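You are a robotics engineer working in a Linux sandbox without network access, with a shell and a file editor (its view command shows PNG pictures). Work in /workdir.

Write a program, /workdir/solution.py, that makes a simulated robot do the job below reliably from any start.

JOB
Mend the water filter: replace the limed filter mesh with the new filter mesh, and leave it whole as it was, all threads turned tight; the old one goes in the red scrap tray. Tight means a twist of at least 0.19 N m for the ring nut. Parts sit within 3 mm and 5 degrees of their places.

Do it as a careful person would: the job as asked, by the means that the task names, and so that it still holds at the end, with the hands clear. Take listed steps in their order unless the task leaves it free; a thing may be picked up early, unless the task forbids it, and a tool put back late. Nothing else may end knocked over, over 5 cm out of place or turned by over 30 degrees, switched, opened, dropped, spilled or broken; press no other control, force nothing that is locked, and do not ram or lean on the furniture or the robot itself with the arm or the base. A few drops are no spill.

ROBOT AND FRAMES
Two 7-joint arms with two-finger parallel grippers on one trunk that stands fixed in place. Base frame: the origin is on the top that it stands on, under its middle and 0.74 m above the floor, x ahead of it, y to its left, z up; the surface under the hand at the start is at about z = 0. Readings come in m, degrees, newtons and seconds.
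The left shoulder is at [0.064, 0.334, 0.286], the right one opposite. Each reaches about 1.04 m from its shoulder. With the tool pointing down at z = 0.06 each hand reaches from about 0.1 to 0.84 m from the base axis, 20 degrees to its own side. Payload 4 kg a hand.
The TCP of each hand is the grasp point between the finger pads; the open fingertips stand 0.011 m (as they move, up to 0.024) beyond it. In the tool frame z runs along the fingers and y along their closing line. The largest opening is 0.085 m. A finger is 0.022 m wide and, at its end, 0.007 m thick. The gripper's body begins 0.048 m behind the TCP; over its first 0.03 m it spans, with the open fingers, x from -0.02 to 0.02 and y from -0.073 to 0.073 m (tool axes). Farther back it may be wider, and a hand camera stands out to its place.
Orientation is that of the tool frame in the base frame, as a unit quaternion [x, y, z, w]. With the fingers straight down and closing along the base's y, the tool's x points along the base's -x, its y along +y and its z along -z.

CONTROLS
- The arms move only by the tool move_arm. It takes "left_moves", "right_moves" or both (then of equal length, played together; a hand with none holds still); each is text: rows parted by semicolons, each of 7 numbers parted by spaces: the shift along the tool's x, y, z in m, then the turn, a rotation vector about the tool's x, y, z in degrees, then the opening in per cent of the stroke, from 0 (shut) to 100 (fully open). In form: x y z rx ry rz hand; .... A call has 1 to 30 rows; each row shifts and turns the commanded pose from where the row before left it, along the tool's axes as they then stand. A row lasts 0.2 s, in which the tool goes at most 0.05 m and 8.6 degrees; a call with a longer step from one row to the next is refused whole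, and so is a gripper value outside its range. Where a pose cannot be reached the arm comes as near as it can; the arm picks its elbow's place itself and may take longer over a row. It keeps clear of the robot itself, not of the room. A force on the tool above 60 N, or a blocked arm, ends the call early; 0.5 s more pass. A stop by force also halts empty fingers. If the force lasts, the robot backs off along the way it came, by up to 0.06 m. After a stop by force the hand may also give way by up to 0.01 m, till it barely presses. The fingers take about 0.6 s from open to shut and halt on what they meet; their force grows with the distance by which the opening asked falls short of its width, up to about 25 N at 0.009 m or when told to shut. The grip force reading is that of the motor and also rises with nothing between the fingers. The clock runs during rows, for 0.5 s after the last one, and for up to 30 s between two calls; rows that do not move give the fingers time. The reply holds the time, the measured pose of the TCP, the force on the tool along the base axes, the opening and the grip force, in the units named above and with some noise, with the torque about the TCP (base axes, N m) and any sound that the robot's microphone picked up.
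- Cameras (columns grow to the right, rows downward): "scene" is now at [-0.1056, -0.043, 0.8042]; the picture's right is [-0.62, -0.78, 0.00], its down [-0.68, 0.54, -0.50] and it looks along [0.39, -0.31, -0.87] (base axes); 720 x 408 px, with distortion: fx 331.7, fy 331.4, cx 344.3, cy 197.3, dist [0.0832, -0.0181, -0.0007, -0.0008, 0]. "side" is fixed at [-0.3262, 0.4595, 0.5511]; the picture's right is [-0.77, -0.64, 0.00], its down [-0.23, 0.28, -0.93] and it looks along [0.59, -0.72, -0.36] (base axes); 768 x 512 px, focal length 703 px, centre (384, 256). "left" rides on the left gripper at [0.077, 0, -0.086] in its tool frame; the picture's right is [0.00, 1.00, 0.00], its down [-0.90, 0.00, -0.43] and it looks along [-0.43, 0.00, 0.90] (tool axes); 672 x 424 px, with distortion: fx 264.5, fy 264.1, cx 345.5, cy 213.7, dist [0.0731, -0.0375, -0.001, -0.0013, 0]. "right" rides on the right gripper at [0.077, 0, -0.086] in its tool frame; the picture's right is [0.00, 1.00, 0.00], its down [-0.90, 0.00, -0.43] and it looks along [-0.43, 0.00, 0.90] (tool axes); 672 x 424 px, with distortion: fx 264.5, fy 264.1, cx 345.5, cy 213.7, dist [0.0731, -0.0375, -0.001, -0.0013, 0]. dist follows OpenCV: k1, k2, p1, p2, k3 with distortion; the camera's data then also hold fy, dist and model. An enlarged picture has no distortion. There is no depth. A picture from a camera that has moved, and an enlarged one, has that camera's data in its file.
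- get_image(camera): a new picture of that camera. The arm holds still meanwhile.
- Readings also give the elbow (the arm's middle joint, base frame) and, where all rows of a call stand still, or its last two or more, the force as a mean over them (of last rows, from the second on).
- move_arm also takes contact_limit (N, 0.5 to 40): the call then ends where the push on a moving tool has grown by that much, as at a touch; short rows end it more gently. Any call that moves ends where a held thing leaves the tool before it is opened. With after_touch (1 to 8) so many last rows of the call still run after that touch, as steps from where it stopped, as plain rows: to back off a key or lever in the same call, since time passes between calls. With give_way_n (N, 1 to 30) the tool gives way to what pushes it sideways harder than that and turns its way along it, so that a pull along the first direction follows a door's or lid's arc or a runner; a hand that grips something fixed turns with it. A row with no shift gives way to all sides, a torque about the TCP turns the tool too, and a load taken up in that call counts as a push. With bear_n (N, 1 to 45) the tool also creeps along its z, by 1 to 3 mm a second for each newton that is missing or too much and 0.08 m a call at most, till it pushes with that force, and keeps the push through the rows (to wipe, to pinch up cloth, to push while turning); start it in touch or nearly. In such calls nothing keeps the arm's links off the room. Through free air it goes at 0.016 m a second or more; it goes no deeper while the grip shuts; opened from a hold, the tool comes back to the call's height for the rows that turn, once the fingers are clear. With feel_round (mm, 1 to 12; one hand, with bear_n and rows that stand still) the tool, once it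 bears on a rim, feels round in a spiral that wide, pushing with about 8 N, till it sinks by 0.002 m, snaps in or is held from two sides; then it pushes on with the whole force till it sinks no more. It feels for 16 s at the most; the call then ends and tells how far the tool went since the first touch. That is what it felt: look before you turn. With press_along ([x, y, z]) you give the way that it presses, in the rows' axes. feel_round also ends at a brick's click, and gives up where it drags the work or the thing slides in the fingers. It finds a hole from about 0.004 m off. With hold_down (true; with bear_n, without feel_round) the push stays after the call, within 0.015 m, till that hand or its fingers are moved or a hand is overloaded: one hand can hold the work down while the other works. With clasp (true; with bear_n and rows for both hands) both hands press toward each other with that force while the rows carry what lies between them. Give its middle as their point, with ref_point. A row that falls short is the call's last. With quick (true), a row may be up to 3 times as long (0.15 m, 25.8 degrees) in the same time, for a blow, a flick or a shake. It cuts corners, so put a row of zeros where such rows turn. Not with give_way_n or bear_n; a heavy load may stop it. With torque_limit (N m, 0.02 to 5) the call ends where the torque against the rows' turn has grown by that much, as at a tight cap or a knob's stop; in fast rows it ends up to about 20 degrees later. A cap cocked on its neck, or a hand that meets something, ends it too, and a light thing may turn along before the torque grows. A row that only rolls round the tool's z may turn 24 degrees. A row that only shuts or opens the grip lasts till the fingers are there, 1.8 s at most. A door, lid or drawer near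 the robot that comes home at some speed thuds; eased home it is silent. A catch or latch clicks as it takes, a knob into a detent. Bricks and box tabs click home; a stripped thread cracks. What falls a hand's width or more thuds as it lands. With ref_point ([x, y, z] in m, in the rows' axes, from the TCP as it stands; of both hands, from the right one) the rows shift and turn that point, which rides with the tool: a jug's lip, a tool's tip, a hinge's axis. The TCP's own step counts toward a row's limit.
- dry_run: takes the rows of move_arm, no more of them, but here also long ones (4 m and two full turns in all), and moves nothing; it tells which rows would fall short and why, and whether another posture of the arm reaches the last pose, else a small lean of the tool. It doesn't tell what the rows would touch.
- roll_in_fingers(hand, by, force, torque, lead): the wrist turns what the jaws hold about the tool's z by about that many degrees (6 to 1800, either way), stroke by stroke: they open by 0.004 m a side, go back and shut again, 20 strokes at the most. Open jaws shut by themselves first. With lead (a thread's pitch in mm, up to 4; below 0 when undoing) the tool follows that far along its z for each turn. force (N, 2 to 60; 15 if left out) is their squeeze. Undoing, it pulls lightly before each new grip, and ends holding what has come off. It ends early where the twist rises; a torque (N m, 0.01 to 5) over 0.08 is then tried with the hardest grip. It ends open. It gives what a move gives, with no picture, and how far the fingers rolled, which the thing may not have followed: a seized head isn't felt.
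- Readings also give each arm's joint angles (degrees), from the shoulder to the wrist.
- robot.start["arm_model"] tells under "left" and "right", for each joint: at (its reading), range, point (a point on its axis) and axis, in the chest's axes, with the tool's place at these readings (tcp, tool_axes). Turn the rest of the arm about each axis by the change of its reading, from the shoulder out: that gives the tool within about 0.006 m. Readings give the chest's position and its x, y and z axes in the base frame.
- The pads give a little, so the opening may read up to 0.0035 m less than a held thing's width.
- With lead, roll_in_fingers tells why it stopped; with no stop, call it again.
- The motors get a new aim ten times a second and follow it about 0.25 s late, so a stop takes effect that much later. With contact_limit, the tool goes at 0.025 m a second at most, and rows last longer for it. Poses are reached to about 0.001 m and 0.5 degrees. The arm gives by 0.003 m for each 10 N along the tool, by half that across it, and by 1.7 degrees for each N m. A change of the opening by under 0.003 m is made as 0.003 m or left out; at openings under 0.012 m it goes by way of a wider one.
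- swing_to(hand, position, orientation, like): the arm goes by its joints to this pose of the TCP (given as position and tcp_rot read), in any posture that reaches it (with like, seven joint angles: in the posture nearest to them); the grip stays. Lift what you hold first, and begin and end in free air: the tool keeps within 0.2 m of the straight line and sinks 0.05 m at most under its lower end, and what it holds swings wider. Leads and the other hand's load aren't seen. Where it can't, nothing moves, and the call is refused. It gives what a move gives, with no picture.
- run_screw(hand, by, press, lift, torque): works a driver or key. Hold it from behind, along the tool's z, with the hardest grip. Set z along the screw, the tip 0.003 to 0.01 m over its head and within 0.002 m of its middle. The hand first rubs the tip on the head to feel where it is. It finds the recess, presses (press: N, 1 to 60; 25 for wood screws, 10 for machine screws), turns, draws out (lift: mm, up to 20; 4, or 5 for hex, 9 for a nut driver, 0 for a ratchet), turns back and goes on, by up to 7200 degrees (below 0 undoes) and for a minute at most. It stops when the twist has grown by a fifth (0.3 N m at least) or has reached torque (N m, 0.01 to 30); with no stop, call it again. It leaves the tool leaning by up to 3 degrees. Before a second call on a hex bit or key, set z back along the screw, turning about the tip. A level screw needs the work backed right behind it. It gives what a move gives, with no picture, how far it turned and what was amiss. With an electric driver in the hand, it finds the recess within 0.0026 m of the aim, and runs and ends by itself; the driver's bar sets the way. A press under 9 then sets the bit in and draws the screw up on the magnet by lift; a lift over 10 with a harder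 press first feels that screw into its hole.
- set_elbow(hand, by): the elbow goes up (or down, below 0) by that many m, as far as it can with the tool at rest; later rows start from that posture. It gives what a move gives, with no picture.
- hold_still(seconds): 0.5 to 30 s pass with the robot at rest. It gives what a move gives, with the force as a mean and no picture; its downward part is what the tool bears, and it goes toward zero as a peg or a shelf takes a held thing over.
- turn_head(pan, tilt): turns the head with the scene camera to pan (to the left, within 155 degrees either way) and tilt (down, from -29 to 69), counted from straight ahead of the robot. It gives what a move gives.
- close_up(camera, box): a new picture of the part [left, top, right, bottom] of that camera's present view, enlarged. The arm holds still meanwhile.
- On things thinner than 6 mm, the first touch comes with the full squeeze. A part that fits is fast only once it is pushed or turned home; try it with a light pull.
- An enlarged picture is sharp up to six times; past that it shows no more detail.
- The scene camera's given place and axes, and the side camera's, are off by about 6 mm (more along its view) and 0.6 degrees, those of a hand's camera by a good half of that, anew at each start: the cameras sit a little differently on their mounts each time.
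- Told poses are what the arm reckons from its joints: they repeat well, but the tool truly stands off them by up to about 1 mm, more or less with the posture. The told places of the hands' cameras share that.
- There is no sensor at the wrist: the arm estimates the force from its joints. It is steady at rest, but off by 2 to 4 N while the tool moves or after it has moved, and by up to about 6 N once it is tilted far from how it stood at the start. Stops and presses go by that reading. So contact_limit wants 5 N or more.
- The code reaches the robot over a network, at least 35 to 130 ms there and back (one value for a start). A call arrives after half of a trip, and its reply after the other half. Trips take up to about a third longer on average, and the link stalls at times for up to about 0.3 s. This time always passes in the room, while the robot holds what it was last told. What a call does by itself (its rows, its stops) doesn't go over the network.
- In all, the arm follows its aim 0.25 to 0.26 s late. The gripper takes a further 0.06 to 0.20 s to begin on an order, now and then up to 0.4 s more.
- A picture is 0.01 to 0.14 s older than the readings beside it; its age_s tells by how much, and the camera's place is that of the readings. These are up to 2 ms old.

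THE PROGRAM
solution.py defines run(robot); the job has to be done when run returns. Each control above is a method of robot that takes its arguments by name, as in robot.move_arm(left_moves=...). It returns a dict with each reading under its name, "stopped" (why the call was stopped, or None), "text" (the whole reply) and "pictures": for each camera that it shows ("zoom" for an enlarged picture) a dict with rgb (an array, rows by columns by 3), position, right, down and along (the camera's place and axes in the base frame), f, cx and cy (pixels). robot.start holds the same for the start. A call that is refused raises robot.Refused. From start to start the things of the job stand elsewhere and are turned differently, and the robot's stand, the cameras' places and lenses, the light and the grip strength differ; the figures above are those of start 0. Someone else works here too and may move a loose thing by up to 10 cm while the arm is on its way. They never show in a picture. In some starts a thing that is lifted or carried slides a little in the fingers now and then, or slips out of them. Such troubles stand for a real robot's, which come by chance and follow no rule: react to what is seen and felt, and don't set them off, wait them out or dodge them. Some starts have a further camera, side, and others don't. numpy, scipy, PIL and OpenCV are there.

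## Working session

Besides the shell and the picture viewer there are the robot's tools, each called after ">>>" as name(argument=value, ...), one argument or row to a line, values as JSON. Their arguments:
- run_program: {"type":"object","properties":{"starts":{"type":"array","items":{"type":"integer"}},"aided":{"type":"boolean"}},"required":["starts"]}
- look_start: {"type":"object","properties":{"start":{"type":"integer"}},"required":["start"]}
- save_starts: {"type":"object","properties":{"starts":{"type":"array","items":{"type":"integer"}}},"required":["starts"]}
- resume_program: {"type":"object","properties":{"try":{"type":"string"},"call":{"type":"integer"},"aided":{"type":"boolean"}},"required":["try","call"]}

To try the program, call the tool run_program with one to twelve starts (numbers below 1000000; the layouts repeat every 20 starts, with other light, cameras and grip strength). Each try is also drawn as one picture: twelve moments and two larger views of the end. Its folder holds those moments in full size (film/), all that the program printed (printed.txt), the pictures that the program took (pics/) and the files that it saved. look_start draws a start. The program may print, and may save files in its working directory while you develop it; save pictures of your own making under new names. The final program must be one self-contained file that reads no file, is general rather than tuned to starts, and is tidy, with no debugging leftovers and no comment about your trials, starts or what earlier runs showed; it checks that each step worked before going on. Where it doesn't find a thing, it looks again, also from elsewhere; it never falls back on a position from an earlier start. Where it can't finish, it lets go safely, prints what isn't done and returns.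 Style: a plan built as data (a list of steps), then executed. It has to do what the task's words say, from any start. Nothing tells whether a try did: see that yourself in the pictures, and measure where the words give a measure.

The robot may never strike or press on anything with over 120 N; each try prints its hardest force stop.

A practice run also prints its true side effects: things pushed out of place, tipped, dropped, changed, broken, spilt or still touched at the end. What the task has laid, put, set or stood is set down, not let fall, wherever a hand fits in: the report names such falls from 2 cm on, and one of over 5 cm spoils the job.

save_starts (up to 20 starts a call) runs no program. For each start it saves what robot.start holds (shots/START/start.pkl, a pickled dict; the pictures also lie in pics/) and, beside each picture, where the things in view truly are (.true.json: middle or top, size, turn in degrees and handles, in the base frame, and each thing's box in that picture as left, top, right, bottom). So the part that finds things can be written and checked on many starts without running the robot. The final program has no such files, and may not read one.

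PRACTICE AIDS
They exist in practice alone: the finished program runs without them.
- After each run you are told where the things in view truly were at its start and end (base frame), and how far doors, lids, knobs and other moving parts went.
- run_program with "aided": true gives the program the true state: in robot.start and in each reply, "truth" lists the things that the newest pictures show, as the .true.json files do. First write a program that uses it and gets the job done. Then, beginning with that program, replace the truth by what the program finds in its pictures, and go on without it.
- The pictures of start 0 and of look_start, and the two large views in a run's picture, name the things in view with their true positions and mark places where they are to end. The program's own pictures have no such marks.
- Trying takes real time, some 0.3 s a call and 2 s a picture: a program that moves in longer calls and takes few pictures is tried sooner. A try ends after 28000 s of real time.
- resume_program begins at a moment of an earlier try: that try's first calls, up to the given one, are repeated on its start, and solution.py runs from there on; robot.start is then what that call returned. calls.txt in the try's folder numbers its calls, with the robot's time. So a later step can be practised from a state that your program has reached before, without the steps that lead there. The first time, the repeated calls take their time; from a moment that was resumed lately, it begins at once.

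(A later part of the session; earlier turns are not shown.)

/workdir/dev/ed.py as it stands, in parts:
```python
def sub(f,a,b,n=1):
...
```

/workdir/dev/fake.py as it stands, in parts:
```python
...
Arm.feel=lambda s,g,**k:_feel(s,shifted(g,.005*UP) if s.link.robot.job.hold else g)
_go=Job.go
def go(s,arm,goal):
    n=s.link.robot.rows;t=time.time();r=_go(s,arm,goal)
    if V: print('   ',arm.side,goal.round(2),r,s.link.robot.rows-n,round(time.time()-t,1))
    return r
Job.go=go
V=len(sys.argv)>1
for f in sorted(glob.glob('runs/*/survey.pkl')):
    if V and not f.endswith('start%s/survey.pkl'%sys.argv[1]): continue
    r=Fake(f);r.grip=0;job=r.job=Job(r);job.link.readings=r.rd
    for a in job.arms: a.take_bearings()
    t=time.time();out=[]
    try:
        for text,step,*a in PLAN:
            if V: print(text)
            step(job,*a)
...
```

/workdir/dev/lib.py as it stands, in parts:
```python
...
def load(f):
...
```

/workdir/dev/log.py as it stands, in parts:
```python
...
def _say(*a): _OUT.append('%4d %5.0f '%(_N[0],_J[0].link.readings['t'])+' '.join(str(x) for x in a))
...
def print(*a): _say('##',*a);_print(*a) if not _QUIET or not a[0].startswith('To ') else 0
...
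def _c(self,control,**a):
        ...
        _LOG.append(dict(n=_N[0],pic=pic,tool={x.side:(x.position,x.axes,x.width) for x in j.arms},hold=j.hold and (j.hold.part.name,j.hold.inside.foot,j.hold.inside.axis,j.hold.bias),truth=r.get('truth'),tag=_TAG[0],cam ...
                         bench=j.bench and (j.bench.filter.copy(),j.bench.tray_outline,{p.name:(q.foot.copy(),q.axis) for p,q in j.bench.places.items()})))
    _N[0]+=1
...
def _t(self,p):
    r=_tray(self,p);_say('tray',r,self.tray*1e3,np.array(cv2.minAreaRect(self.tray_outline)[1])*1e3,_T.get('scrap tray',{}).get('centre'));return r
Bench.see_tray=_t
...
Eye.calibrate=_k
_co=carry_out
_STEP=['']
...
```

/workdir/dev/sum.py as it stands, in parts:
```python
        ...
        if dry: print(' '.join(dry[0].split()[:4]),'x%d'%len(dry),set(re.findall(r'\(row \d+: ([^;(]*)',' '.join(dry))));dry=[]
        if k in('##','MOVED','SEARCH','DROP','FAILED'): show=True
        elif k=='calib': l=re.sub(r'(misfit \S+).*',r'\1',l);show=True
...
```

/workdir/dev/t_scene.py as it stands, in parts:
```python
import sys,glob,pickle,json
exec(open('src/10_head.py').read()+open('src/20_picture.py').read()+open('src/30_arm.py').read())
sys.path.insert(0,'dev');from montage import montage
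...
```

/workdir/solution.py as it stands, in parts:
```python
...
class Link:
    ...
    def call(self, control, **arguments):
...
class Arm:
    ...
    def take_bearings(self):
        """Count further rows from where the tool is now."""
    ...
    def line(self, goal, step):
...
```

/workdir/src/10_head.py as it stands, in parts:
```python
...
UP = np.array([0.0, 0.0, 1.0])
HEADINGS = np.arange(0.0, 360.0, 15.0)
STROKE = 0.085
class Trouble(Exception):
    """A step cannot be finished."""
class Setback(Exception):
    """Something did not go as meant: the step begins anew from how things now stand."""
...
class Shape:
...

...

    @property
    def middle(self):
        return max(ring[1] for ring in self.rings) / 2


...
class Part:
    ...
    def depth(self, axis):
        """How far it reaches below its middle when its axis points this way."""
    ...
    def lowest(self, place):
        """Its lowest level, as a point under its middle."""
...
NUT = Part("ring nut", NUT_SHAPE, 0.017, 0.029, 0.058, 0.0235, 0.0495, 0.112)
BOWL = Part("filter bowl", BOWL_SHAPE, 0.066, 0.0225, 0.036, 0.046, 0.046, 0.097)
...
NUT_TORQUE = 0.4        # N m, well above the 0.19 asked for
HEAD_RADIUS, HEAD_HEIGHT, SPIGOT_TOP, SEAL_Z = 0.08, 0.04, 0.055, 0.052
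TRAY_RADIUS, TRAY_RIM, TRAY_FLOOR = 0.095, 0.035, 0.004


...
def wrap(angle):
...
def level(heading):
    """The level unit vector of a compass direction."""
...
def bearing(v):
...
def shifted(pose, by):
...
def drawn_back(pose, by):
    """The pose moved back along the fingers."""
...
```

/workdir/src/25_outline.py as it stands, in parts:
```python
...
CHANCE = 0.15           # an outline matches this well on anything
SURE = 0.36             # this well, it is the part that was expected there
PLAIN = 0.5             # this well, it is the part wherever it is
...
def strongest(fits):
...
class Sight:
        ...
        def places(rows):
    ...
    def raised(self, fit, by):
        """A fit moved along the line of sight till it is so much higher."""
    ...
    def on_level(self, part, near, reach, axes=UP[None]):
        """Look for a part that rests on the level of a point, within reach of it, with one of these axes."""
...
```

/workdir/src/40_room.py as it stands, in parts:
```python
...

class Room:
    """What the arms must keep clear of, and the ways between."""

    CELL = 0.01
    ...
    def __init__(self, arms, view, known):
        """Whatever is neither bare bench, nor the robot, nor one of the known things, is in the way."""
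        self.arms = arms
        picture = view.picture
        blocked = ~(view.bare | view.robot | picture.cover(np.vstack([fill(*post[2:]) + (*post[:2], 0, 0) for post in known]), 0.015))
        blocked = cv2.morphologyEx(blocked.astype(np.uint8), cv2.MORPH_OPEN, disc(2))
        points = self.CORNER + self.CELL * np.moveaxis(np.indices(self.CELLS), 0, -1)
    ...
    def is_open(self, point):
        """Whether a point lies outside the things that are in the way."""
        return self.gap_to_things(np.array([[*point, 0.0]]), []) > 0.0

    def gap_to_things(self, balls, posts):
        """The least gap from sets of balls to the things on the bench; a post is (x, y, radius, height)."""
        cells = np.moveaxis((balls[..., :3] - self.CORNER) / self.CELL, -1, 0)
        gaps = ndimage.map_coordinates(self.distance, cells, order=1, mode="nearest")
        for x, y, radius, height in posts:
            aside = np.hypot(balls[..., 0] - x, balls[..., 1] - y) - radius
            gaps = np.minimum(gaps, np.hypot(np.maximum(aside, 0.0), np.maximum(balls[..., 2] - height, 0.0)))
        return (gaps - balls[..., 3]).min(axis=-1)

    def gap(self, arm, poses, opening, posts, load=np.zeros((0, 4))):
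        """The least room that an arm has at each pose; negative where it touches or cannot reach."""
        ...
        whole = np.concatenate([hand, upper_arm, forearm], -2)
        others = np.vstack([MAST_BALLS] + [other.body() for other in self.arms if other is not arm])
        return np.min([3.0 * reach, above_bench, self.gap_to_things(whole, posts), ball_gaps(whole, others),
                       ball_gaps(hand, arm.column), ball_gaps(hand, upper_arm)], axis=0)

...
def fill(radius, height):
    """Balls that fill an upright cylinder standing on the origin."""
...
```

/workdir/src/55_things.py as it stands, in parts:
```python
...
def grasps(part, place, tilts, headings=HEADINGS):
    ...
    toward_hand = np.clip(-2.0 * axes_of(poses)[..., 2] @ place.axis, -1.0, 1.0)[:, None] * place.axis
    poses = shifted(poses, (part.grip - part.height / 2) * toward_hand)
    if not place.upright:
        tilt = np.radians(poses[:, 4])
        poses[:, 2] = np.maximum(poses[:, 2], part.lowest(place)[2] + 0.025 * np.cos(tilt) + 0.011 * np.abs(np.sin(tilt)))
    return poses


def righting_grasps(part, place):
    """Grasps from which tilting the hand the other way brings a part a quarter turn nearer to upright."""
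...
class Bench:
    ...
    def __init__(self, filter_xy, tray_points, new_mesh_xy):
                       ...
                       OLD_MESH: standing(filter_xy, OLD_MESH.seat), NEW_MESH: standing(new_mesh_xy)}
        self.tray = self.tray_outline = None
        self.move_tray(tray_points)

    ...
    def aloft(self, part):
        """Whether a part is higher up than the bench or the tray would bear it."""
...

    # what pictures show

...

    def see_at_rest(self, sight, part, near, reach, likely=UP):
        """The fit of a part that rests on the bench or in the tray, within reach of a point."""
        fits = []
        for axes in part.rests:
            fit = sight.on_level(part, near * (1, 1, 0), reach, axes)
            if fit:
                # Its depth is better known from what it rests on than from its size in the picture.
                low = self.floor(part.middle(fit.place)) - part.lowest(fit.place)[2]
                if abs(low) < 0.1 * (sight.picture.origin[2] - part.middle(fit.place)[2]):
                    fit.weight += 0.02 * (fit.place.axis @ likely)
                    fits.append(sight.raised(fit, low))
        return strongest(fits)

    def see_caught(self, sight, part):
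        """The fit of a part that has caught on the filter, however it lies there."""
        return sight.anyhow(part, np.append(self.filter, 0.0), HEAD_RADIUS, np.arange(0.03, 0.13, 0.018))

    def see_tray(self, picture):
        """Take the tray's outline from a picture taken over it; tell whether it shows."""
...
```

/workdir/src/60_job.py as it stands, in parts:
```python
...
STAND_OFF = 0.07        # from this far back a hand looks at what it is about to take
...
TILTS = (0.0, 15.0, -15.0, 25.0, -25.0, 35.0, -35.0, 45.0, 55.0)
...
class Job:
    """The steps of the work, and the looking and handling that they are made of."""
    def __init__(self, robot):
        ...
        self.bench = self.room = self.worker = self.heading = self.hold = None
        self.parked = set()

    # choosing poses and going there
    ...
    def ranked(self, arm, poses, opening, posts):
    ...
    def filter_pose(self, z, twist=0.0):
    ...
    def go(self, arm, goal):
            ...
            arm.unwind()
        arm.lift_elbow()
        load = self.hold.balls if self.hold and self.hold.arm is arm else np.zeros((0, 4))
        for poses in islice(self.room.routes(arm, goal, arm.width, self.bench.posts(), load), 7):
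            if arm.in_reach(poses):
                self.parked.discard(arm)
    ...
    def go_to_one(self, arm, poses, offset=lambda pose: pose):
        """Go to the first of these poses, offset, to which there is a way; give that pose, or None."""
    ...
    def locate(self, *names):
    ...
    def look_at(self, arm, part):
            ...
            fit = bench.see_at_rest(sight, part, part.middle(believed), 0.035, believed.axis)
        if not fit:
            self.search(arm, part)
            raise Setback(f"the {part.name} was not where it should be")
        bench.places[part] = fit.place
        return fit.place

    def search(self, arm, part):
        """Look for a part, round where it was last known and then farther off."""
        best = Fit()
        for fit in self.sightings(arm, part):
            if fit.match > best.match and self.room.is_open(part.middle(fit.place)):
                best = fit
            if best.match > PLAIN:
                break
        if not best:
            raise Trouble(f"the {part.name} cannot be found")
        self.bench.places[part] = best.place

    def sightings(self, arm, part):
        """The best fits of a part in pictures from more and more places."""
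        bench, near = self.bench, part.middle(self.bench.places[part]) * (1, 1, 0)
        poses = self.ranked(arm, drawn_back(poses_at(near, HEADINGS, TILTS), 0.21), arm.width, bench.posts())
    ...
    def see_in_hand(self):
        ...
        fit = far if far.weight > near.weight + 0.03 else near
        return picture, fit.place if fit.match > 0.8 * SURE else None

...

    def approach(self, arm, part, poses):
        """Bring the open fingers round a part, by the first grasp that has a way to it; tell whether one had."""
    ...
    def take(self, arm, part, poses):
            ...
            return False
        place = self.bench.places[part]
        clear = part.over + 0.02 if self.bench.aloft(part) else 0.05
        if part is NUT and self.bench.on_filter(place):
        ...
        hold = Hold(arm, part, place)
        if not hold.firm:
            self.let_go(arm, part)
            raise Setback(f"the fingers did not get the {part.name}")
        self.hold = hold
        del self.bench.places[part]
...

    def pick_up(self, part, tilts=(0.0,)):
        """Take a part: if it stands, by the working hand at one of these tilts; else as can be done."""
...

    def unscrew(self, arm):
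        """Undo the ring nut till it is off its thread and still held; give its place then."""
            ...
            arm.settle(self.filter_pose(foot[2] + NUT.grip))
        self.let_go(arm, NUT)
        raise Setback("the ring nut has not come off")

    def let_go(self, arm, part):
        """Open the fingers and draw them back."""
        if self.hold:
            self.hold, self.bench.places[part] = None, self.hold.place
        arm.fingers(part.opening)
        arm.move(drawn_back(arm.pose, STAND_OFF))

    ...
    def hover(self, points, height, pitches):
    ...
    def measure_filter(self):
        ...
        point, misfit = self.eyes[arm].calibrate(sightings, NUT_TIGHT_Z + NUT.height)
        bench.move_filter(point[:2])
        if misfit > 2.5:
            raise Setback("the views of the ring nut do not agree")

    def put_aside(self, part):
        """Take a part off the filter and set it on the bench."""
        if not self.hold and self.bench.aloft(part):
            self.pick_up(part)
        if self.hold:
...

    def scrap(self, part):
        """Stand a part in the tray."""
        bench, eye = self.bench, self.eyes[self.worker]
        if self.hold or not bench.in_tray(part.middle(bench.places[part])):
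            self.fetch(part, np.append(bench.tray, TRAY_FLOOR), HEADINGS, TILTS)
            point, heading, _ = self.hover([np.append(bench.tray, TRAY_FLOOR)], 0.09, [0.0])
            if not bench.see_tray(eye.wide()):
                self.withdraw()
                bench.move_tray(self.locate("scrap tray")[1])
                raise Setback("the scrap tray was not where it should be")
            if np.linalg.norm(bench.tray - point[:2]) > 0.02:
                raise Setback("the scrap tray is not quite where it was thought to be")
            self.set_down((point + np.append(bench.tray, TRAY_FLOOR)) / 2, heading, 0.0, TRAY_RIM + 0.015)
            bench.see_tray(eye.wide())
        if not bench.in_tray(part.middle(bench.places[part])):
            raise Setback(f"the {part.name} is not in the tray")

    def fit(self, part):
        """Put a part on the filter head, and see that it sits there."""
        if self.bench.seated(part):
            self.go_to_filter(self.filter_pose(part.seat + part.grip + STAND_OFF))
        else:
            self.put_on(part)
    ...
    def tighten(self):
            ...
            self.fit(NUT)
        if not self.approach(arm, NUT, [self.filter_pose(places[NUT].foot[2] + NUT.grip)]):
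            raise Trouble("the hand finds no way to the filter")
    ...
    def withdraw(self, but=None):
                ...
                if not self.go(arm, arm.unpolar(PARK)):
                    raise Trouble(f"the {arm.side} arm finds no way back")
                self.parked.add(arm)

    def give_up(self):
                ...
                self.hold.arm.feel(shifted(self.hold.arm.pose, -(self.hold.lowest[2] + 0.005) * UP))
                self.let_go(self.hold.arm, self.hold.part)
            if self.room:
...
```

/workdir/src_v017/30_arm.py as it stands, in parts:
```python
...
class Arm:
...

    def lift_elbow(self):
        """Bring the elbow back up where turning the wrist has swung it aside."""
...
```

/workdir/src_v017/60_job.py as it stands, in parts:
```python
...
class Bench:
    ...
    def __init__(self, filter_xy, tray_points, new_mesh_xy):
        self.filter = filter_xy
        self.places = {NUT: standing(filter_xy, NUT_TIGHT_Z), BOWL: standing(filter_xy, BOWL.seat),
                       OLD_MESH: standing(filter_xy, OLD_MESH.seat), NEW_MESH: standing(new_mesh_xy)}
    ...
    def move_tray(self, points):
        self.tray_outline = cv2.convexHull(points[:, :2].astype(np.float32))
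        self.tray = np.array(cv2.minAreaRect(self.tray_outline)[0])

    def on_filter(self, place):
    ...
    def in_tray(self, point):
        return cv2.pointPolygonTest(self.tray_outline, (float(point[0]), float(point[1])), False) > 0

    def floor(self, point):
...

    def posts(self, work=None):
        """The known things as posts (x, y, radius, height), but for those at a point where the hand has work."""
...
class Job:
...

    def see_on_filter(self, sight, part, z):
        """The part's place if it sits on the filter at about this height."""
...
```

View /workdir/view/a.png

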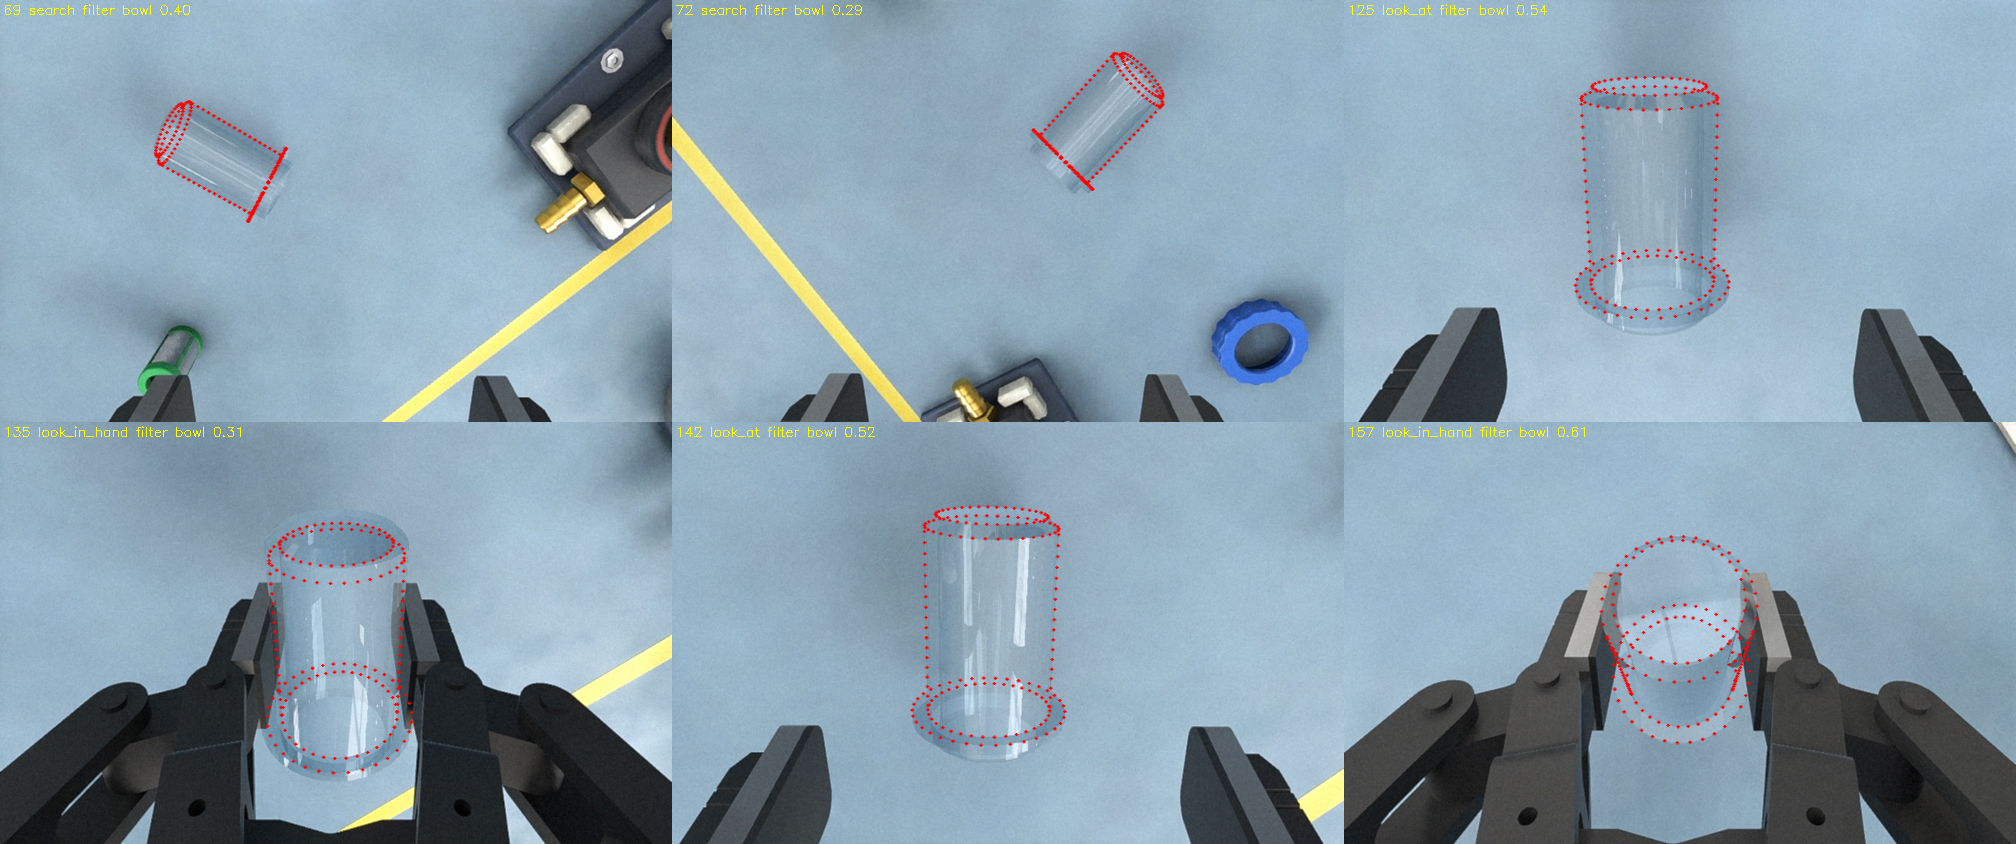

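```bash
cd /workdir && cp -r src src_v018 && python3 - <<'E'
exec(open('dev/ed.py').read())
H,P,O,A,R,T,J='src/10_head.py','src/20_picture.py','src/25_outline.py','src/30_arm.py','src/40_room.py','src/55_things.py','src/60_job.py'
sub(H,'''    @property
    def opening(self):
        return min(self.width + 0.035, STROKE)
''','''    def opening(self, cramped=False):
        return min(self.width + (0.014 if cramped else 0.035), STROKE)

    @property
    def fingertips(self):
        """How far beyond the grasp point the fingers end when they hold it."""
        return 0.024 - 0.013 * (self.width / STROKE) ** 2.5
''')
sub(H,'''HEAD_RADIUS, HEAD_HEIGHT, SPIGOT_TOP, SEAL_Z = 0.08, 0.04, 0.055, 0.052
TRAY_RADIUS, TRAY_RIM, TRAY_FLOOR = 0.095, 0.035, 0.004
''','''HEAD_RADIUS, SEAL_Z, HOSE_TAIL_Z = 0.08, 0.052, 0.025
TRAY_RIM, TRAY_FLOOR = 0.035, 0.004
# Half length, half width, rounding and height of the nest's plate and corners, and of the head's tails, body and spigot.
HEAD_BLOCKS = ((0.06, 0.049, 0.0, 0.008), (0.056, 0.038, 0.0, 0.022), (0.072, 0.0, 0.009, 0.034),
               (0.045, 0.028, 0.0, 0.04), (0.0, 0.0, 0.023, 0.055))
''')
# room
sub(R,'''class Room:
    """What the arms must keep clear of, and the ways between."""
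''','''def block_gaps(points, blocks):
    """The distance from points to the nearest block: x, y, heading, half length, half width, rounding, height."""
    x, y, heading, length, width, rounding, height = np.reshape(blocks, (-1, 7)).T
    dx, dy, (cos, sin, _) = points[..., :1] - x, points[..., 1:2] - y, level(heading).T
    aside = np.hypot(np.maximum(np.abs(dx * cos + dy * sin) - length, 0.0), np.maximum(np.abs(dy * cos - dx * sin) - width, 0.0))
    return np.hypot(np.maximum(aside - rounding, 0.0), np.maximum(points[..., 2:3] - height, 0.0)).min(axis=-1, initial=1.0)


class Room:
    """What an arm must keep clear of while the other one rests, and the ways between."""
''')
sub(R,'''        self.arms = arms
        picture = view.picture
        blocked = ~(view.bare | view.robot | picture.cover(np.vstack([fill(*post[2:]) + (*post[:2], 0, 0) for post in known]), 0.015))
''','''        self.rest_of_robot = {arm: np.vstack([MAST_BALLS] + [other.body() for other in arms if other is not arm]) for arm in arms}
        picture = view.picture
        known = [fill(np.hypot(length, width) + rounding, height) + (x, y, 0, 0) for x, y, _, length, width, rounding, height in known]
        blocked = ~(view.bare | view.robot | picture.cover(np.vstack(known), 0.015))
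''')
sub(R,'''        return self.gap_to_things(np.array([[*point, 0.0]]), []) > 0.0

    def gap_to_things(self, balls, posts):
        """The least gap from sets of balls to the things on the bench; a post is (x, y, radius, height)."""
        cells = np.moveaxis((balls[..., :3] - self.CORNER) / self.CELL, -1, 0)
        gaps = ndimage.map_coordinates(self.distance, cells, order=1, mode="nearest")
        for x, y, radius, height in posts:
            aside = np.hypot(balls[..., 0] - x, balls[..., 1] - y) - radius
            gaps = np.minimum(gaps, np.hypot(np.maximum(aside, 0.0), np.maximum(balls[..., 2] - height, 0.0)))
        return (gaps - balls[..., 3]).min(axis=-1)
''','''        return self.gap_to_things(np.array([[*point, 0.0]]), []) > 0.0

    def gap_to_things(self, balls, blocks):
        """The least gap from sets of balls to the mapped things and to these blocks."""
        cells = np.moveaxis((balls[..., :3] - self.CORNER) / self.CELL, -1, 0)
        mapped = ndimage.map_coordinates(self.distance, cells, order=1, mode="nearest")
        return (np.minimum(mapped, block_gaps(balls, blocks)) - balls[..., 3]).min(axis=-1)
''')
sub(R,'''        others = np.vstack([MAST_BALLS] + [other.body() for other in self.arms if other is not arm])
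        return np.min([3.0 * reach, above_bench, self.gap_to_things(whole, posts), ball_gaps(whole, others),
''','''        return np.min([3.0 * reach, above_bench, self.gap_to_things(whole, posts), ball_gaps(whole, self.rest_of_robot[arm]),
''')
sub(R,'posts','blocks',0)
# arm
sub(A,'''    def lift_elbow(self):''','''    def untangle(self):
        """At the resting place, undo the turns that the joints above and below the shoulder make against each other."""
        joints = self.reading("joint angles")
        if abs(joints[2]) > 40.0:
            with suppress(self.link.robot.Refused):
                self.work("swing_to", hand=self.side, position=list(self.position), orientation=list(self.reading("tcp_rot")),
                          like=[0.0, 0.0, 0.0, joints[3], 0.0, abs(joints[5]), 0.0])

    def lift_elbow(self):''')
# things
sub(T,'''    poses = shifted(poses, (part.grip - part.height / 2) * toward_hand)
    if not place.upright:
        tilt = np.radians(poses[:, 4])
        poses[:, 2] = np.maximum(poses[:, 2], part.lowest(place)[2] + 0.025 * np.cos(tilt) + 0.011 * np.abs(np.sin(tilt)))
    return poses
''','''    # A flat part is held nearer to the fingertips, and these stay above what it rests on.
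    held_at = min(part.grip, part.height - 0.0065)
    poses = drawn_back(shifted(poses, (held_at - part.height / 2) * toward_hand), part.grip - held_at)
    tilt = np.radians(poses[:, 4])
    least = part.lowest(place)[2] + 0.002 + part.fingertips * np.cos(tilt) + 0.011 * np.abs(np.sin(tilt))
    poses[:, 2] = np.maximum(poses[:, 2], least)
    return poses
''')
sub(T,'''        self.filter = filter_xy
''','''        self.filter, self.lengthwise = filter_xy, 0.0
''')
sub(T,'''        self.tray = self.tray_outline = None
''','''        self.tray = self.tray_block = None
''')
sub(T,'''        self.tray_outline = cv2.convexHull(points[:, :2].astype(np.float32))
        self.tray = np.array(cv2.minAreaRect(self.tray_outline)[0])
''','''        middle, (length, width), heading = cv2.minAreaRect(points[:, :2].astype(np.float32))
        self.tray, self.tray_block = np.array(middle), (*middle, heading, length / 2, width / 2, 0.0, TRAY_RIM)
''')
sub(T,'''        return cv2.pointPolygonTest(self.tray_outline, (float(point[0]), float(point[1])), False) > 0
''','''        return block_gaps(np.append(point[:2], 0.0), self.tray_block) == 0.0
''')
s=open('/workdir/'+T).read()
a=s.index('    def posts(self');b=s.index('    # what pictures show')
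s=s[:a]+'''    def blocks(self, work=None, leeway=0.0):
        """The known things as blocks, cut back by a leeway, but for those at a point where the hand has work."""
        def elsewhere(point, distance):
            return work is None or np.linalg.norm(point[:2] - work[:2]) > distance

        blocks = [(*self.filter, self.lengthwise, *sizes) for sizes in HEAD_BLOCKS if elsewhere(self.filter, 0.01)]
        if work is None or not self.in_tray(work):
            blocks.append(self.tray_block)
        else:
            _, _, heading, length, width, _, _ = self.tray_block
            for turn, out, half in zip(heading + np.arange(0.0, 360.0, 90.0), [length, width] * 2, [width, length] * 2):
                blocks.append((*self.tray + out * level(turn)[:2], turn, 0.0, half, 0.003, TRAY_RIM))
        for part, place in self.places.items():
            middle, sideways = part.middle(place), np.linalg.norm(place.axis[:2])
            if elsewhere(middle, 0.015):
                blocks.append((*middle[:2], bearing(place.axis), sideways * max(part.height / 2 - 0.6 * part.radius, 0.0),
                               0.0, part.radius, middle[2] + part.depth(-place.axis)))
        return np.maximum(np.array(blocks) - leeway * np.array([0, 0, 0, 1, 1, 1, 1]), [-np.inf] * 3 + [0.0] * 4)

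    def crowded(self, part, place):
        """Whether a part is so near to another thing that it may lean on it."""
        others = self.blocks(part.middle(self.places[part]) if self.in_tray(part.middle(place)) else None)
        return block_gaps(part.lowest(place), others) < max(part.radius, part.height / 2)

'''+s[b:]
open('/workdir/'+T,'w').write(s)
E
grep -n "opening" src/60_job.py | head -30
```

```text
26:    def costs(self, arm, poses, opening, posts):
28:        gaps = np.min([self.room.gap(arm, drawn_back(poses, back), opening, posts) for back in (0.0, STAND_OFF)], axis=0)
33:    def ranked(self, arm, poses, opening, posts):
34:        costs = self.costs(arm, poses, opening, posts) if len(poses) else []
188:            hold.arm.fingers(hold.part.opening)
199:        arm.fingers(part.opening)
251:            if self.take(arm, part, self.ranked(arm, poses, part.opening, bench.posts(part.middle(place), tight))):
262:                arm.opening = 0.0
265:            arm.fingers(NUT.opening)
275:        arm.fingers(part.opening)
296:            return place.upright or self.ranked(self.worker, righting_grasps(part, place), part.opening, self.bench.posts())
299:            poses = self.ranked(hold.arm, hold.poses(point, HEADINGS, pitch), part.opening, self.bench.posts(point))
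331:            return self.costs(worker, poses, part.opening, self.bench.posts(point)).min()
390:            at_tray = self.costs(arm, poses_at((*bench.tray, 0.05), HEADINGS, TILTS), OLD_MESH.opening, bench.posts(bench.tray))
```

```bash
cd /workdir && python3 - <<'E'
exec(open('dev/ed.py').read())
H,P,O,A,R,T,J='src/10_head.py','src/20_picture.py','src/25_outline.py','src/30_arm.py','src/40_room.py','src/55_things.py','src/60_job.py'
sub(H,'''    def opening(self, cramped=False):
        return min(self.width + (0.014 if cramped else 0.035), STROKE)
''','''    @property
    def opening(self):
        return min(self.width + 0.035, STROKE)
''')
sub(T,'''    def blocks(self, work=None, leeway=0.0):''','''    def blocks(self, work=None, leeway=0.0, but=None):''')
sub(T,'''            if elsewhere(middle, 0.015):''','''            if part is not but and elsewhere(middle, 0.015):''')
sub(T,'''        return np.maximum(np.array(blocks) - leeway * np.array([0, 0, 0, 1, 1, 1, 1]), [-np.inf] * 3 + [0.0] * 4)
''','''        return np.array(blocks) - (0, 0, 0, 0, 0, leeway, leeway)
''')
sub(T,'''        others = self.blocks(part.middle(self.places[part]) if self.in_tray(part.middle(place)) else None)
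        return block_gaps(part.lowest(place), others) < max(part.radius, part.height / 2)
''','''        under = part.middle(place) * (1, 1, 0)
        return block_gaps(under, self.blocks(under, but=part)) < max(part.radius, part.height / 2)
''')
sub(T,'''    def see_on_filter(self''','''    def see_hose_tails(self, picture):
        """Take the way that the filter head lies from the brass tails at both of its ends."""
        headings = np.arange(0.0, 360.0, 2.0)
        points = np.append(self.filter, HOSE_TAIL_Z) + np.linspace(0.05, 0.076, 12)[:, None, None] * level(headings)
        brass = np.clip(sample(hue(picture.logs(2.0), "beige"), picture.project(points)), 0.0, 1.5).mean(axis=0)
        self.lengthwise = headings[ndimage.gaussian_filter1d(brass.reshape(2, -1).sum(axis=0), 2.0, mode="wrap").argmax()]

    def see_on_filter(self''')
s=open('/workdir/'+T).read()
a=s.index('    def see_at_rest(self');b=s.index('    def see_caught')
s=s[:a]+'''    def see_at_rest(self, sight, part, near, reach, likely=UP):
        """The fit of a part that rests on the bench or in the tray, or leans on something, within reach of a point."""
        fits = []
        for fit in [sight.on_level(part, near * (1, 1, 0), reach, axes) for axes in part.rests]:
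            if fit.match < FAINT:
                continue
            crowded = self.crowded(part, fit.place)
            if crowded:
                fit = sight.fit(fit.place, 0.004, turns=np.eye(3))
            # Its depth is better known from what it rests on than from its size in the picture.
            sunk = self.floor(part.middle(fit.place)) - part.lowest(fit.place)[2]
            if abs(sunk) < 0.1 * (sight.picture.origin[2] - part.middle(fit.place)[2]):
                fit.weight += 0.02 * (fit.place.axis @ likely)
                fits.append(fit if crowded and sunk < 0.0 else sight.raised(fit, sunk))
        return strongest(fits)

'''+s[b:]
open('/workdir/'+T,'w').write(s)
sub(O,'''SURE = 0.36 ''','''FAINT = 0.29            # this well, it may be the part
SURE = 0.36 ''')
sub(J,'0.8 * SURE','FAINT',0)
sub(R,'''        end_gaps = self.gap(arm, ends, opening, blocks, load)
''','''        end_gaps = self.gap(arm, ends, opening, blocks, load)
        if end_gaps[1] < -0.003:
            return
''')
# job
sub(J,'.posts(','.blocks(',0);sub(J,'posts','blocks',0)
sub(J,'''        self.parked = set()
''','''        self.parked, self.barred_grasps, self.false_leads = set(), [], []
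''')
sub(J,'''        apart = np.min([np.linalg.norm(spots[:, :2] - post[:2], axis=-1) - post[2] for post in blocks], axis=0)
''','''        apart = block_gaps(spots, blocks)
''')
sub(J,'''        if not fit:
            self.search(arm, part)
''','''        if not fit:
            self.false_leads.append((part, part.middle(believed)))
            self.search(arm, part)
''')
s=open('/workdir/'+J).read()
a=s.index('    def search(self');b=s.index('    def sightings')
s=s[:a]+'''    def search(self, arm, part):
        """Look for a part, round where it was last known and then farther off."""
        best, most = None, FAINT
        for fit in self.sightings(arm, part):
            if fit.match > most and self.room.is_open(part.middle(fit.place)):
                doubts = sum(other is part and np.linalg.norm(part.middle(fit.place) - point) < 0.015 for other, point in self.false_leads)
                if fit.match - 0.15 * doubts > most:
                    best, most = fit.place, fit.match - 0.15 * doubts
            if most > PLAIN:
                break
        if best is None:
            raise Trouble(f"the {part.name} cannot be found")
        self.bench.places[part] = best

'''+s[b:]
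a=s.index('    def approach(self');b=s.index('        place = self.bench.places[part]\n        clear =')
s=s[:a]+'''    def approach(self, arm, part, poses, opening):
        """Bring the open fingers round a part, by the first grasp that has a way to it; tell whether one had."""
        believed = self.bench.places[part]
        planned = self.go_to_one(arm, poses, lambda pose: drawn_back(pose, STAND_OFF))
        if planned is None:
            return False
        arm.fingers(part.opening)
        seen = self.look_at(arm, part)
        grasp = grasps(part, seen, planned[4:], planned[3:4])[0]
        alike = abs(seen.axis @ believed.axis) if part.reversible else seen.axis @ believed.axis
        if np.linalg.norm(grasp[:3] - planned[:3]) > 0.01 or alike < 0.97:
            raise Setback(f"the {part.name} is not quite where it was thought to be")
        if self.bench.on_filter(seen) and part in (NUT, BOWL):
            grasp[:2] = (grasp[:2] + self.bench.filter) / 2
        arm.opening = opening
        arm.move(drawn_back(grasp, STAND_OFF))
        arm.settle(drawn_back(grasp, STAND_OFF))
        if not arm.feel(grasp) and not arm.feel(grasp) and np.linalg.norm(arm.position - grasp[:3]) > 0.006:
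            arm.move(drawn_back(grasp, STAND_OFF))
            self.barred_grasps.append(grasp)
            raise Setback(f"the fingers met something on the way to the {part.name}")
        return True

    def take(self, arm, part, poses, opening):
        """Grasp a part and lift it clear; tell whether the hand could get to it."""
        if not self.approach(arm, part, poses, opening):
            return False
'''+s[b:]
a=s.index('    def pick_up(self');b=s.index('    def unscrew(')
s=s[:a]+'''    def untried(self, poses):
        """These grasps, without those that are like one that has failed."""
        for barred in self.barred_grasps:
            turned = np.hypot(wrap(poses[:, 3] - barred[3]), poses[:, 4] - barred[4])
            poses = poses[(np.linalg.norm(poses[:, :3] - barred[:3], axis=-1) > 0.015) | (turned > 25.0)]
        return poses

    def pick_up(self, part, tilts=(0.0,)):
        """Take a part: if it stands, by the working hand at one of these tilts; else as can be done."""
        bench, place = self.bench, self.bench.places[part]
        arms = sorted(self.arms, key=lambda arm: arm is not self.worker)
        if place.upright:
            ways = [(self.worker, grasps(part, place, [tilt]), 0.0) for tilt in tilts]
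        else:
            ways = [(arm, righting_grasps(part, place), 0.0) for arm in arms]
        ways += [(arm, grasps(part, place, TILTS), leeway) for leeway in (0.0, 0.008, 0.02) for arm in arms]
        ways = [(arm, self.untried(poses), leeway) for arm, poses, leeway in ways]
        if part in (NUT, BOWL) and bench.on_filter(place):
            ways = [(self.worker, grasps(part, place, [0.0], [self.heading]), 0.0)]
        for arm, poses, leeway in ways:
            opening = part.width + 0.014 if leeway else part.opening
            if self.take(arm, part, self.ranked(arm, poses, opening, bench.blocks(part.middle(place), leeway)), opening):
                return
        raise Trouble(f"no hand can get to the {part.name}")

'''+s[b:]
open('/workdir/'+J,'w').write(s)
sub(J,'''        if not hold.firm:
            self.let_go(arm, part)
            raise Setback(f"the fingers did not get''','''        if not hold.firm:
            self.barred_grasps.append(arm.pose)
            self.let_go(arm)
            raise Setback(f"the fingers did not get''')
sub(J,'''    def let_go(self, arm, part):
        """Open the fingers and draw them back."""
        if self.hold:
            self.hold, self.bench.places[part] = None, self.hold.place
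        arm.fingers(part.opening)
''','''    def let_go(self, arm):
        """Open the fingers and draw them back."""
        if self.hold:
            self.bench.places[self.hold.part], self.hold = self.hold.place, None
        arm.fingers(min(arm.width + 0.035, STROKE))
''')
sub(J,'self.let_go(arm, NUT)','self.let_go(arm)',0);sub(J,'self.let_go(arm, part)','self.let_go(arm)',0)
sub(J,'self.let_go(self.hold.arm, self.hold.part)','self.let_go(self.hold.arm)')
sub(J,'[self.filter_pose(places[NUT].foot[2] + NUT.grip)]):','[self.filter_pose(places[NUT].foot[2] + NUT.grip)], NUT.opening):')
sub(J,'''            arm.lift_elbow()
            self.parked.add(arm)
''','''            arm.lift_elbow()
            arm.untangle()
            self.parked.add(arm)
''')
sub(J,'''                    raise Trouble(f"the {arm.side} arm finds no way back")
''','''                    raise Trouble(f"the {arm.side} arm finds no way back")
                arm.untangle()
''')
sub(J,'''        bench.move_filter(point[:2])
        if misfit''','''        bench.move_filter(point[:2])
        bench.see_hose_tails(sightings[0][0])
        if misfit''')
sub(J,'''        if not self.hold and self.bench.aloft(part):
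''','''        if not self.hold and (self.bench.aloft(part) or self.bench.in_tray(self.bench.places[part].foot)):
''')
s=open('/workdir/'+J).read()
a=s.index('    def scrap(self');b=s.index('    def fit(self, part')
s=s[:a]+'''    def scrap(self, part):
        """Stand a part in the tray."""
        bench, eye = self.bench, self.eyes[self.worker]
        try:
            self.fetch(part, np.append(bench.tray, TRAY_FLOOR), HEADINGS, TILTS)
        except Trouble:
            if not self.hold and bench.in_tray(part.middle(bench.places[part])):
                return
            raise
        point, heading, _ = self.hover([np.append(bench.tray, TRAY_FLOOR)], 0.09, [0.0])
        if not bench.see_tray(eye.wide()):
            self.withdraw()
            bench.move_tray(self.locate("scrap tray")[1])
            raise Setback("the scrap tray was not where it should be")
        if np.linalg.norm(bench.tray - point[:2]) > 0.02:
            raise Setback("the scrap tray is not quite where it was thought to be")
        self.set_down((point + np.append(bench.tray, TRAY_FLOOR)) / 2, heading, 0.0, TRAY_RIM + 0.015)
        bench.see_tray(eye.wide())
        if not bench.in_tray(part.middle(bench.places[part])):
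            raise Setback(f"the {part.name} is not in the tray")

'''+s[b:]
open('/workdir/'+J,'w').write(s)
L='dev/log.py'
sub(L,'j.bench.tray_outline','(j.bench.tray_block,j.bench.lengthwise)')
sub(L,'np.array(cv2.minAreaRect(self.tray_outline)[1])*1e3','np.array(self.tray_block[3:5])*2e3')
sub(L,"_co=carry_out","""_go=Job.go
def _g(self,arm,goal):
    r=_go(self,arm,goal);q=arm.reading('joint angles')
    if abs(q[2])>50 or abs(q[0])>120: _say('joints',arm.side,r,q.round(),goal*(1e3,1e3,1e3,1,1))
    return r
Job.go=_g
_un=Arm.untangle
def _u(self):
    q=self.reading('joint angles');t=self.link.readings['t'];_un(self)
    if abs(q[2])>40: _say('joints untangle',self.side,q.round(),self.reading('joint angles').round(),'%.1f s'%(self.link.readings['t']-t))
Arm.untangle=_u
_ht=Bench.see_hose_tails
def _h(self,p): _ht(self,p);_say('tails',self.lengthwise,_T.get('ring nut',{}).get('yaw'))
Bench.see_hose_tails=_h
_co=carry_out""")
sub('dev/sum.py',"'DROP','FAILED'","'DROP','FAILED','joints'")
E
cat > dev/t14.py <<'E'
exec(open('dev/lib.py').read())
for run in sorted(glob.glob('runs/01[678]*')):
    L=pickle.load(open(run+'/log.pkl','rb'))
    e=[e for e in L if e['cam'] in('left','right')][0]
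    t={t['name']:t for t in e['truth']}['ring nut']
    b=Bench(np.array(t['centre'][:2]),np.random.rand(9,3),np.zeros(2));b.see_hose_tails(Picture(e['pic'],L[-1]['mount'][e['cam']]))
    print(int(b.lengthwise),int(t['yaw']%180),end=' | ')
E
python3 dev/t14.py
```

```text
90 90 | 90 90 | 90 90 | 0 0 | 90 90 | 90 90 | 90 90 | 90 90 | 90 90 | 90 90 | 90 90 | 90 90 | 90 90 | 90 90 | 90 90 | 90 90 | 90 90 | 90 90 | 0 0 | 90 90 | 90 90 | 90 90 | 90 90 | 90 90 | 
```

```bash
cd /workdir && cat > dev/drop.py <<'E'

# ---- dev: drop the carried part on purpose, once in chosen steps, to practise the recovery
import sys as _sys
_follow=Arm.follow;_DONE=set();_RNG=[None];_LEFT={}
DROP_STEPS=('unscrew','lift off','put the limed','fit the new','fit the bowl','put the ring')
def _fo(self,poses,**k):
    j=_J[0];h=j.hold
    if _RNG[0] is None: _RNG[0]=np.random.default_rng(int(abs(np.asarray(j.link.robot.start['pictures']['left']['rgb'])[::7,::7].astype(int).sum())))
    step=_STEP[0];R=_RNG[0]
    if step not in _LEFT: _LEFT[step]=R.random() if step.startswith(DROP_STEPS) and R.random()<DROP_P else None
    if not h or h.arm is not self or k or step in _DONE or _LEFT[step] is None or _sys._getframe(1).f_code.co_name!='go' or len(poses)<6: return _follow(self,poses,**k)
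    n=min(max(int(_LEFT[step]*len(poses)),1),len(poses)-2,26);_DONE.add(step)
    rows=self.rows(poses[:n+2]);o=min(100,100*(h.part.width+.02)/STROKE)
    spin=R.choice([0,-1,1,1])*R.uniform(10,20)*(poses[n,2]>.1 or np.linalg.norm(poses[n,:2]-j.bench.filter)>.12)
    rows=rows[:n]+[[*np.array(r[:3])*.7,0,spin,0] for r in (rows[n],rows[n],rows[n+1])]
    text='; '.join(' '.join('%.6f'%v for v in [*r,o if i>=n else 0]) for i,r in enumerate(rows))
    j.link.call('move_arm',**{self.side+'_moves':text},quick=True);self.take_bearings();_say('DROP',h.part.name,(h.lowest*1e3).round(),'spin %.0f'%spin)
    self.opening=h.part.opening;_follow(self,self.line(self.pose*(1,1,1,1,0)+(0,0,.03,0,0),.015))
    self.fingers(0.0);return False
Arm.follow=_fo
DROP_P=0.5
E
cat src/*.py dev/log.py dev/drop.py > solution.py && python3 -c "import solution"
```

```text
(no output)
```

>>> run_program(
  starts=[10,4,21,1,3,6],
  aided=true,
)

```text
start 10: the program ran to its end; ended at 361 s after 131 calls; force stops 0; side effects: wj wf limed on the floor; picture: runs/019_start10/film.png
truly, at the start (base frame, m): new filter mesh middle [0.881, 0.177, 0.027], turned -64.0 degrees; filter bowl middle [0.35, 0.085, 0.079], turned 180.0 degrees; ring nut middle [0.35, 0.085, 0.052], turned 180.0 degrees; limed filter mesh middle [0.35, 0.085, 0.07], turned 180.0 degrees; red scrap tray top [0.16, 0.07, 0.004], turned -180.0 degrees; filter head middle [0.35, 0.085, 0.032], turned 180.0 degrees; leaflet middle [0.595, -0.253, 0.133], turned -164.0 degrees; scrap tray middle [0.16, 0.07, 0.018], turned -180.0 degrees
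truly, at the end (base frame, m): new filter mesh middle [0.881, 0.177, 0.027], turned -64.0 degrees; filter bowl middle [0.286, -0.072, 0.02], turned 67.0 degrees; ring nut middle [0.49, -0.03, 0.009], turned 34.0 degrees; limed filter mesh middle [0.422, 0.434, -0.727], turned -166.0 degrees; red scrap tray top [0.16, 0.07, 0.004], turned -180.0 degrees; leaflet middle [0.595, -0.253, 0.133], turned -164.0 degrees; filter head middle [0.35, 0.085, 0.032], turned -180.0 degrees
Stopped: no hand can get to the limed filter mesh. Not done: put the limed mesh in the scrap tray; fit the new mesh; fit the bowl; put the ring nut on; tighten the ring nut; draw the hands clear.

start 4: the program ran to its end; ended at 534 s after 205 calls; force stops 0; side effects: wj wf limed was dropped, not set down; picture: runs/019_start4/film.png
truly, at the start (base frame, m): new filter mesh middle [0.095, -0.095, 0.027], turned -156.0 degrees; filter bowl middle [0.165, -0.2, 0.079], turned -90.0 degrees; ring nut middle [0.165, -0.2, 0.052], turned -90.0 degrees; limed filter mesh middle [0.165, -0.2, 0.07], turned -90.0 degrees; red scrap tray top [0.18, -0.39, 0.004], turned -90.0 degrees; leaflet middle [0.51, 0.026, 0.133], turned -101.0 degrees; scrap tray middle [0.18, -0.39, 0.018], turned -90.0 degrees; filter head middle [0.165, -0.2, 0.032], turned -90.0 degrees
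truly, at the end (base frame, m): new filter mesh middle [0.095, -0.095, 0.027], turned -156.0 degrees; filter bowl middle [0.229, -0.203, 0.024], turned -93.0 degrees; ring nut middle [0.23, -0.041, 0.009], turned 169.0 degrees; limed filter mesh middle [0.722, -0.319, 0.013], turned 175.0 degrees; red scrap tray top [0.18, -0.391, 0.004], turned -90.0 degrees; flange nut middle [0.565, 0.465, 0.009], turned -87.0 degrees; parts bin middle [0.615, 0.44, 0.035], turned -91.0 degrees; leaflet middle [0.51, 0.026, 0.133], turned -101.0 degrees; flange nut middle [0.615, 0.464, 0.009], turned -93.0 degrees; scrap tray middle [0.18, -0.391, 0.018], turned -90.0 degrees; filter head middle [0.165, -0.2, 0.032], turned -90.0 degrees
Stopped: it went wrong too often. Not done: put the limed mesh in the scrap tray; fit the new mesh; fit the bowl; put the ring nut on; tighten the ring nut; draw the hands clear.

start 21: the program ran to its end; ended at 276 s after 100 calls; force stops 0; side effects: wj wf limed was dropped, not set down; picture: runs/019_start21/film.png
truly, at the start (base frame, m): new filter mesh middle [0.243, 0.177, 0.027], turned -146.0 degrees; filter bowl middle [0.215, -0.1, 0.079], turned -90.0 degrees; ring nut middle [0.215, -0.1, 0.052], turned -90.0 degrees; limed filter mesh middle [0.215, -0.1, 0.07], turned -90.0 degrees; red scrap tray top [0.23, -0.29, 0.004], turned -90.0 degrees; leaflet middle [0.576, 0.14, 0.133], turned -108.0 degrees; scrap tray middle [0.23, -0.29, 0.018], turned -90.0 degrees
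truly, at the end (base frame, m): new filter mesh middle [0.243, 0.177, 0.027], turned -146.0 degrees; filter bowl middle [0.446, -0.2, 0.02], turned -119.0 degrees; ring nut middle [0.27, 0.059, 0.009], turned 175.0 degrees; limed filter mesh middle [0.165, -0.181, 0.013], turned -68.0 degrees; red scrap tray top [0.23, -0.29, 0.004], turned -90.0 degrees; leaflet middle [0.576, 0.14, 0.133], turned -108.0 degrees; scrap tray middle [0.23, -0.29, 0.018], turned -90.0 degrees
Stopped: no hand can get to the limed filter mesh. Not done: put the limed mesh in the scrap tray; fit the new mesh; fit the bowl; put the ring nut on; tighten the ring nut; draw the hands clear.

start 1: the program ran to its end; ended at 730 s after 365 calls; force stops 0; side effects: none; picture: runs/019_start1/film.png
truly, at the start (base frame, m): new filter mesh middle [0.243, 0.177, 0.027], turned -146.0 degrees; filter bowl middle [0.215, -0.1, 0.079], turned -90.0 degrees; ring nut middle [0.215, -0.1, 0.052], turned -90.0 degrees; limed filter mesh middle [0.215, -0.1, 0.07], turned -90.0 degrees; red scrap tray top [0.23, -0.29, 0.004], turned -90.0 degrees; leaflet middle [0.576, 0.14, 0.133], turned -108.0 degrees; filter head middle [0.215, -0.1, 0.032], turned -90.0 degrees; scrap tray middle [0.23, -0.29, 0.018], turned -90.0 degrees
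truly, at the end (base frame, m): new filter mesh middle [0.215, -0.1, 0.07], turned 118.0 degrees; filter bowl middle [0.315, -0.04, 0.02], turned -137.0 degrees; ring nut middle [0.18, -0.013, 0.013], turned -3.0 degrees; limed filter mesh middle [0.229, -0.288, 0.031], turned -44.0 degrees; red scrap tray top [0.23, -0.29, 0.004], turned -90.0 degrees; leaflet middle [0.578, 0.144, 0.133], turned -107.0 degrees; scrap tray middle [0.23, -0.29, 0.018], turned -90.0 degrees
Stopped: it went wrong too often. Not done: fit the bowl; put the ring nut on; tighten the ring nut; draw the hands clear.

start 3: the program ran to its end; ended at 448 s after 199 calls; force stops 0; side effects: none; picture: runs/019_start3/film.png
truly, at the start (base frame, m): new filter mesh middle [0.304, 0.323, 0.027], turned -108.0 degrees; filter bowl middle [0.215, -0.15, 0.079], turned -90.0 degrees; ring nut middle [0.215, -0.15, 0.052], turned -90.0 degrees; limed filter mesh middle [0.215, -0.15, 0.07], turned -90.0 degrees; red scrap tray top [0.23, -0.34, 0.004], turned -90.0 degrees; scrap tray middle [0.23, -0.34, 0.018], turned -90.0 degrees; leaflet middle [0.626, 0.132, 0.133], turned -94.0 degrees; filter head middle [0.215, -0.15, 0.032], turned -90.0 degrees
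truly, at the end (base frame, m): new filter mesh middle [0.215, -0.15, 0.07], turned -73.0 degrees; filter bowl middle [0.276, -0.081, 0.02], turned 25.0 degrees; ring nut middle [0.361, -0.091, 0.009], turned 162.0 degrees; limed filter mesh middle [0.225, -0.343, 0.031], turned -45.0 degrees; red scrap tray top [0.23, -0.34, 0.004], turned -90.0 degrees; leaflet middle [0.626, 0.132, 0.133], turned -94.0 degrees; scrap tray middle [0.23, -0.34, 0.018], turned -90.0 degrees; filter head middle [0.215, -0.15, 0.032], turned -90.0 degrees; flange nut middle [0.616, 0.514, 0.009], turned -87.0 degrees
Stopped: no hand can get to the filter bowl. Not done: fit the bowl; put the ring nut on; tighten the ring nut; draw the hands clear.

start 6: the program ran to its end; ended at 718 s after 308 calls; force stops 0; side effects: none; picture: runs/019_start6/film.png
truly, at the start (base frame, m): new filter mesh middle [0.272, 0.135, 0.027], turned -127.0 degrees; filter bowl middle [0.215, -0.25, 0.079], turned -90.0 degrees; ring nut middle [0.215, -0.25, 0.052], turned -90.0 degrees; limed filter mesh middle [0.215, -0.25, 0.07], turned -90.0 degrees; red scrap tray top [0.23, -0.44, 0.004], turned -90.0 degrees; leaflet middle [0.559, 0.091, 0.133], turned -102.0 degrees; scrap tray middle [0.23, -0.44, 0.018], turned -90.0 degrees; filter head middle [0.215, -0.25, 0.032], turned -90.0 degrees
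truly, at the end (base frame, m): new filter mesh middle [0.214, -0.249, 0.07], turned -118.0 degrees; filter bowl middle [0.326, -0.216, 0.02], turned -50.0 degrees; ring nut middle [0.251, -0.07, 0.009], turned 161.0 degrees; limed filter mesh middle [0.229, -0.44, 0.031], turned 137.0 degrees; red scrap tray top [0.23, -0.44, 0.004], turned -90.0 degrees; leaflet middle [0.559, 0.091, 0.133], turned -102.0 degrees; filter head middle [0.214, -0.25, 0.032], turned -90.0 degrees; flange nut middle [0.615, 0.367, 0.009], turned -93.0 degrees; flange nut middle [0.616, 0.414, 0.009], turned -87.0 degrees; scrap tray middle [0.23, -0.44, 0.018], turned -90.0 degrees; parts bin middle [0.665, 0.39, 0.035], turned -91.0 degrees; flange nut middle [0.666, 0.413, 0.009], turned -93.0 degrees; hex bolt middle [0.619, 0.499, 0.01], turned -83.0 degrees
Stopped: no hand can get to the filter bowl. Not done: fit the bowl; put the ring nut on; tighten the ring nut; draw the hands clear.
```

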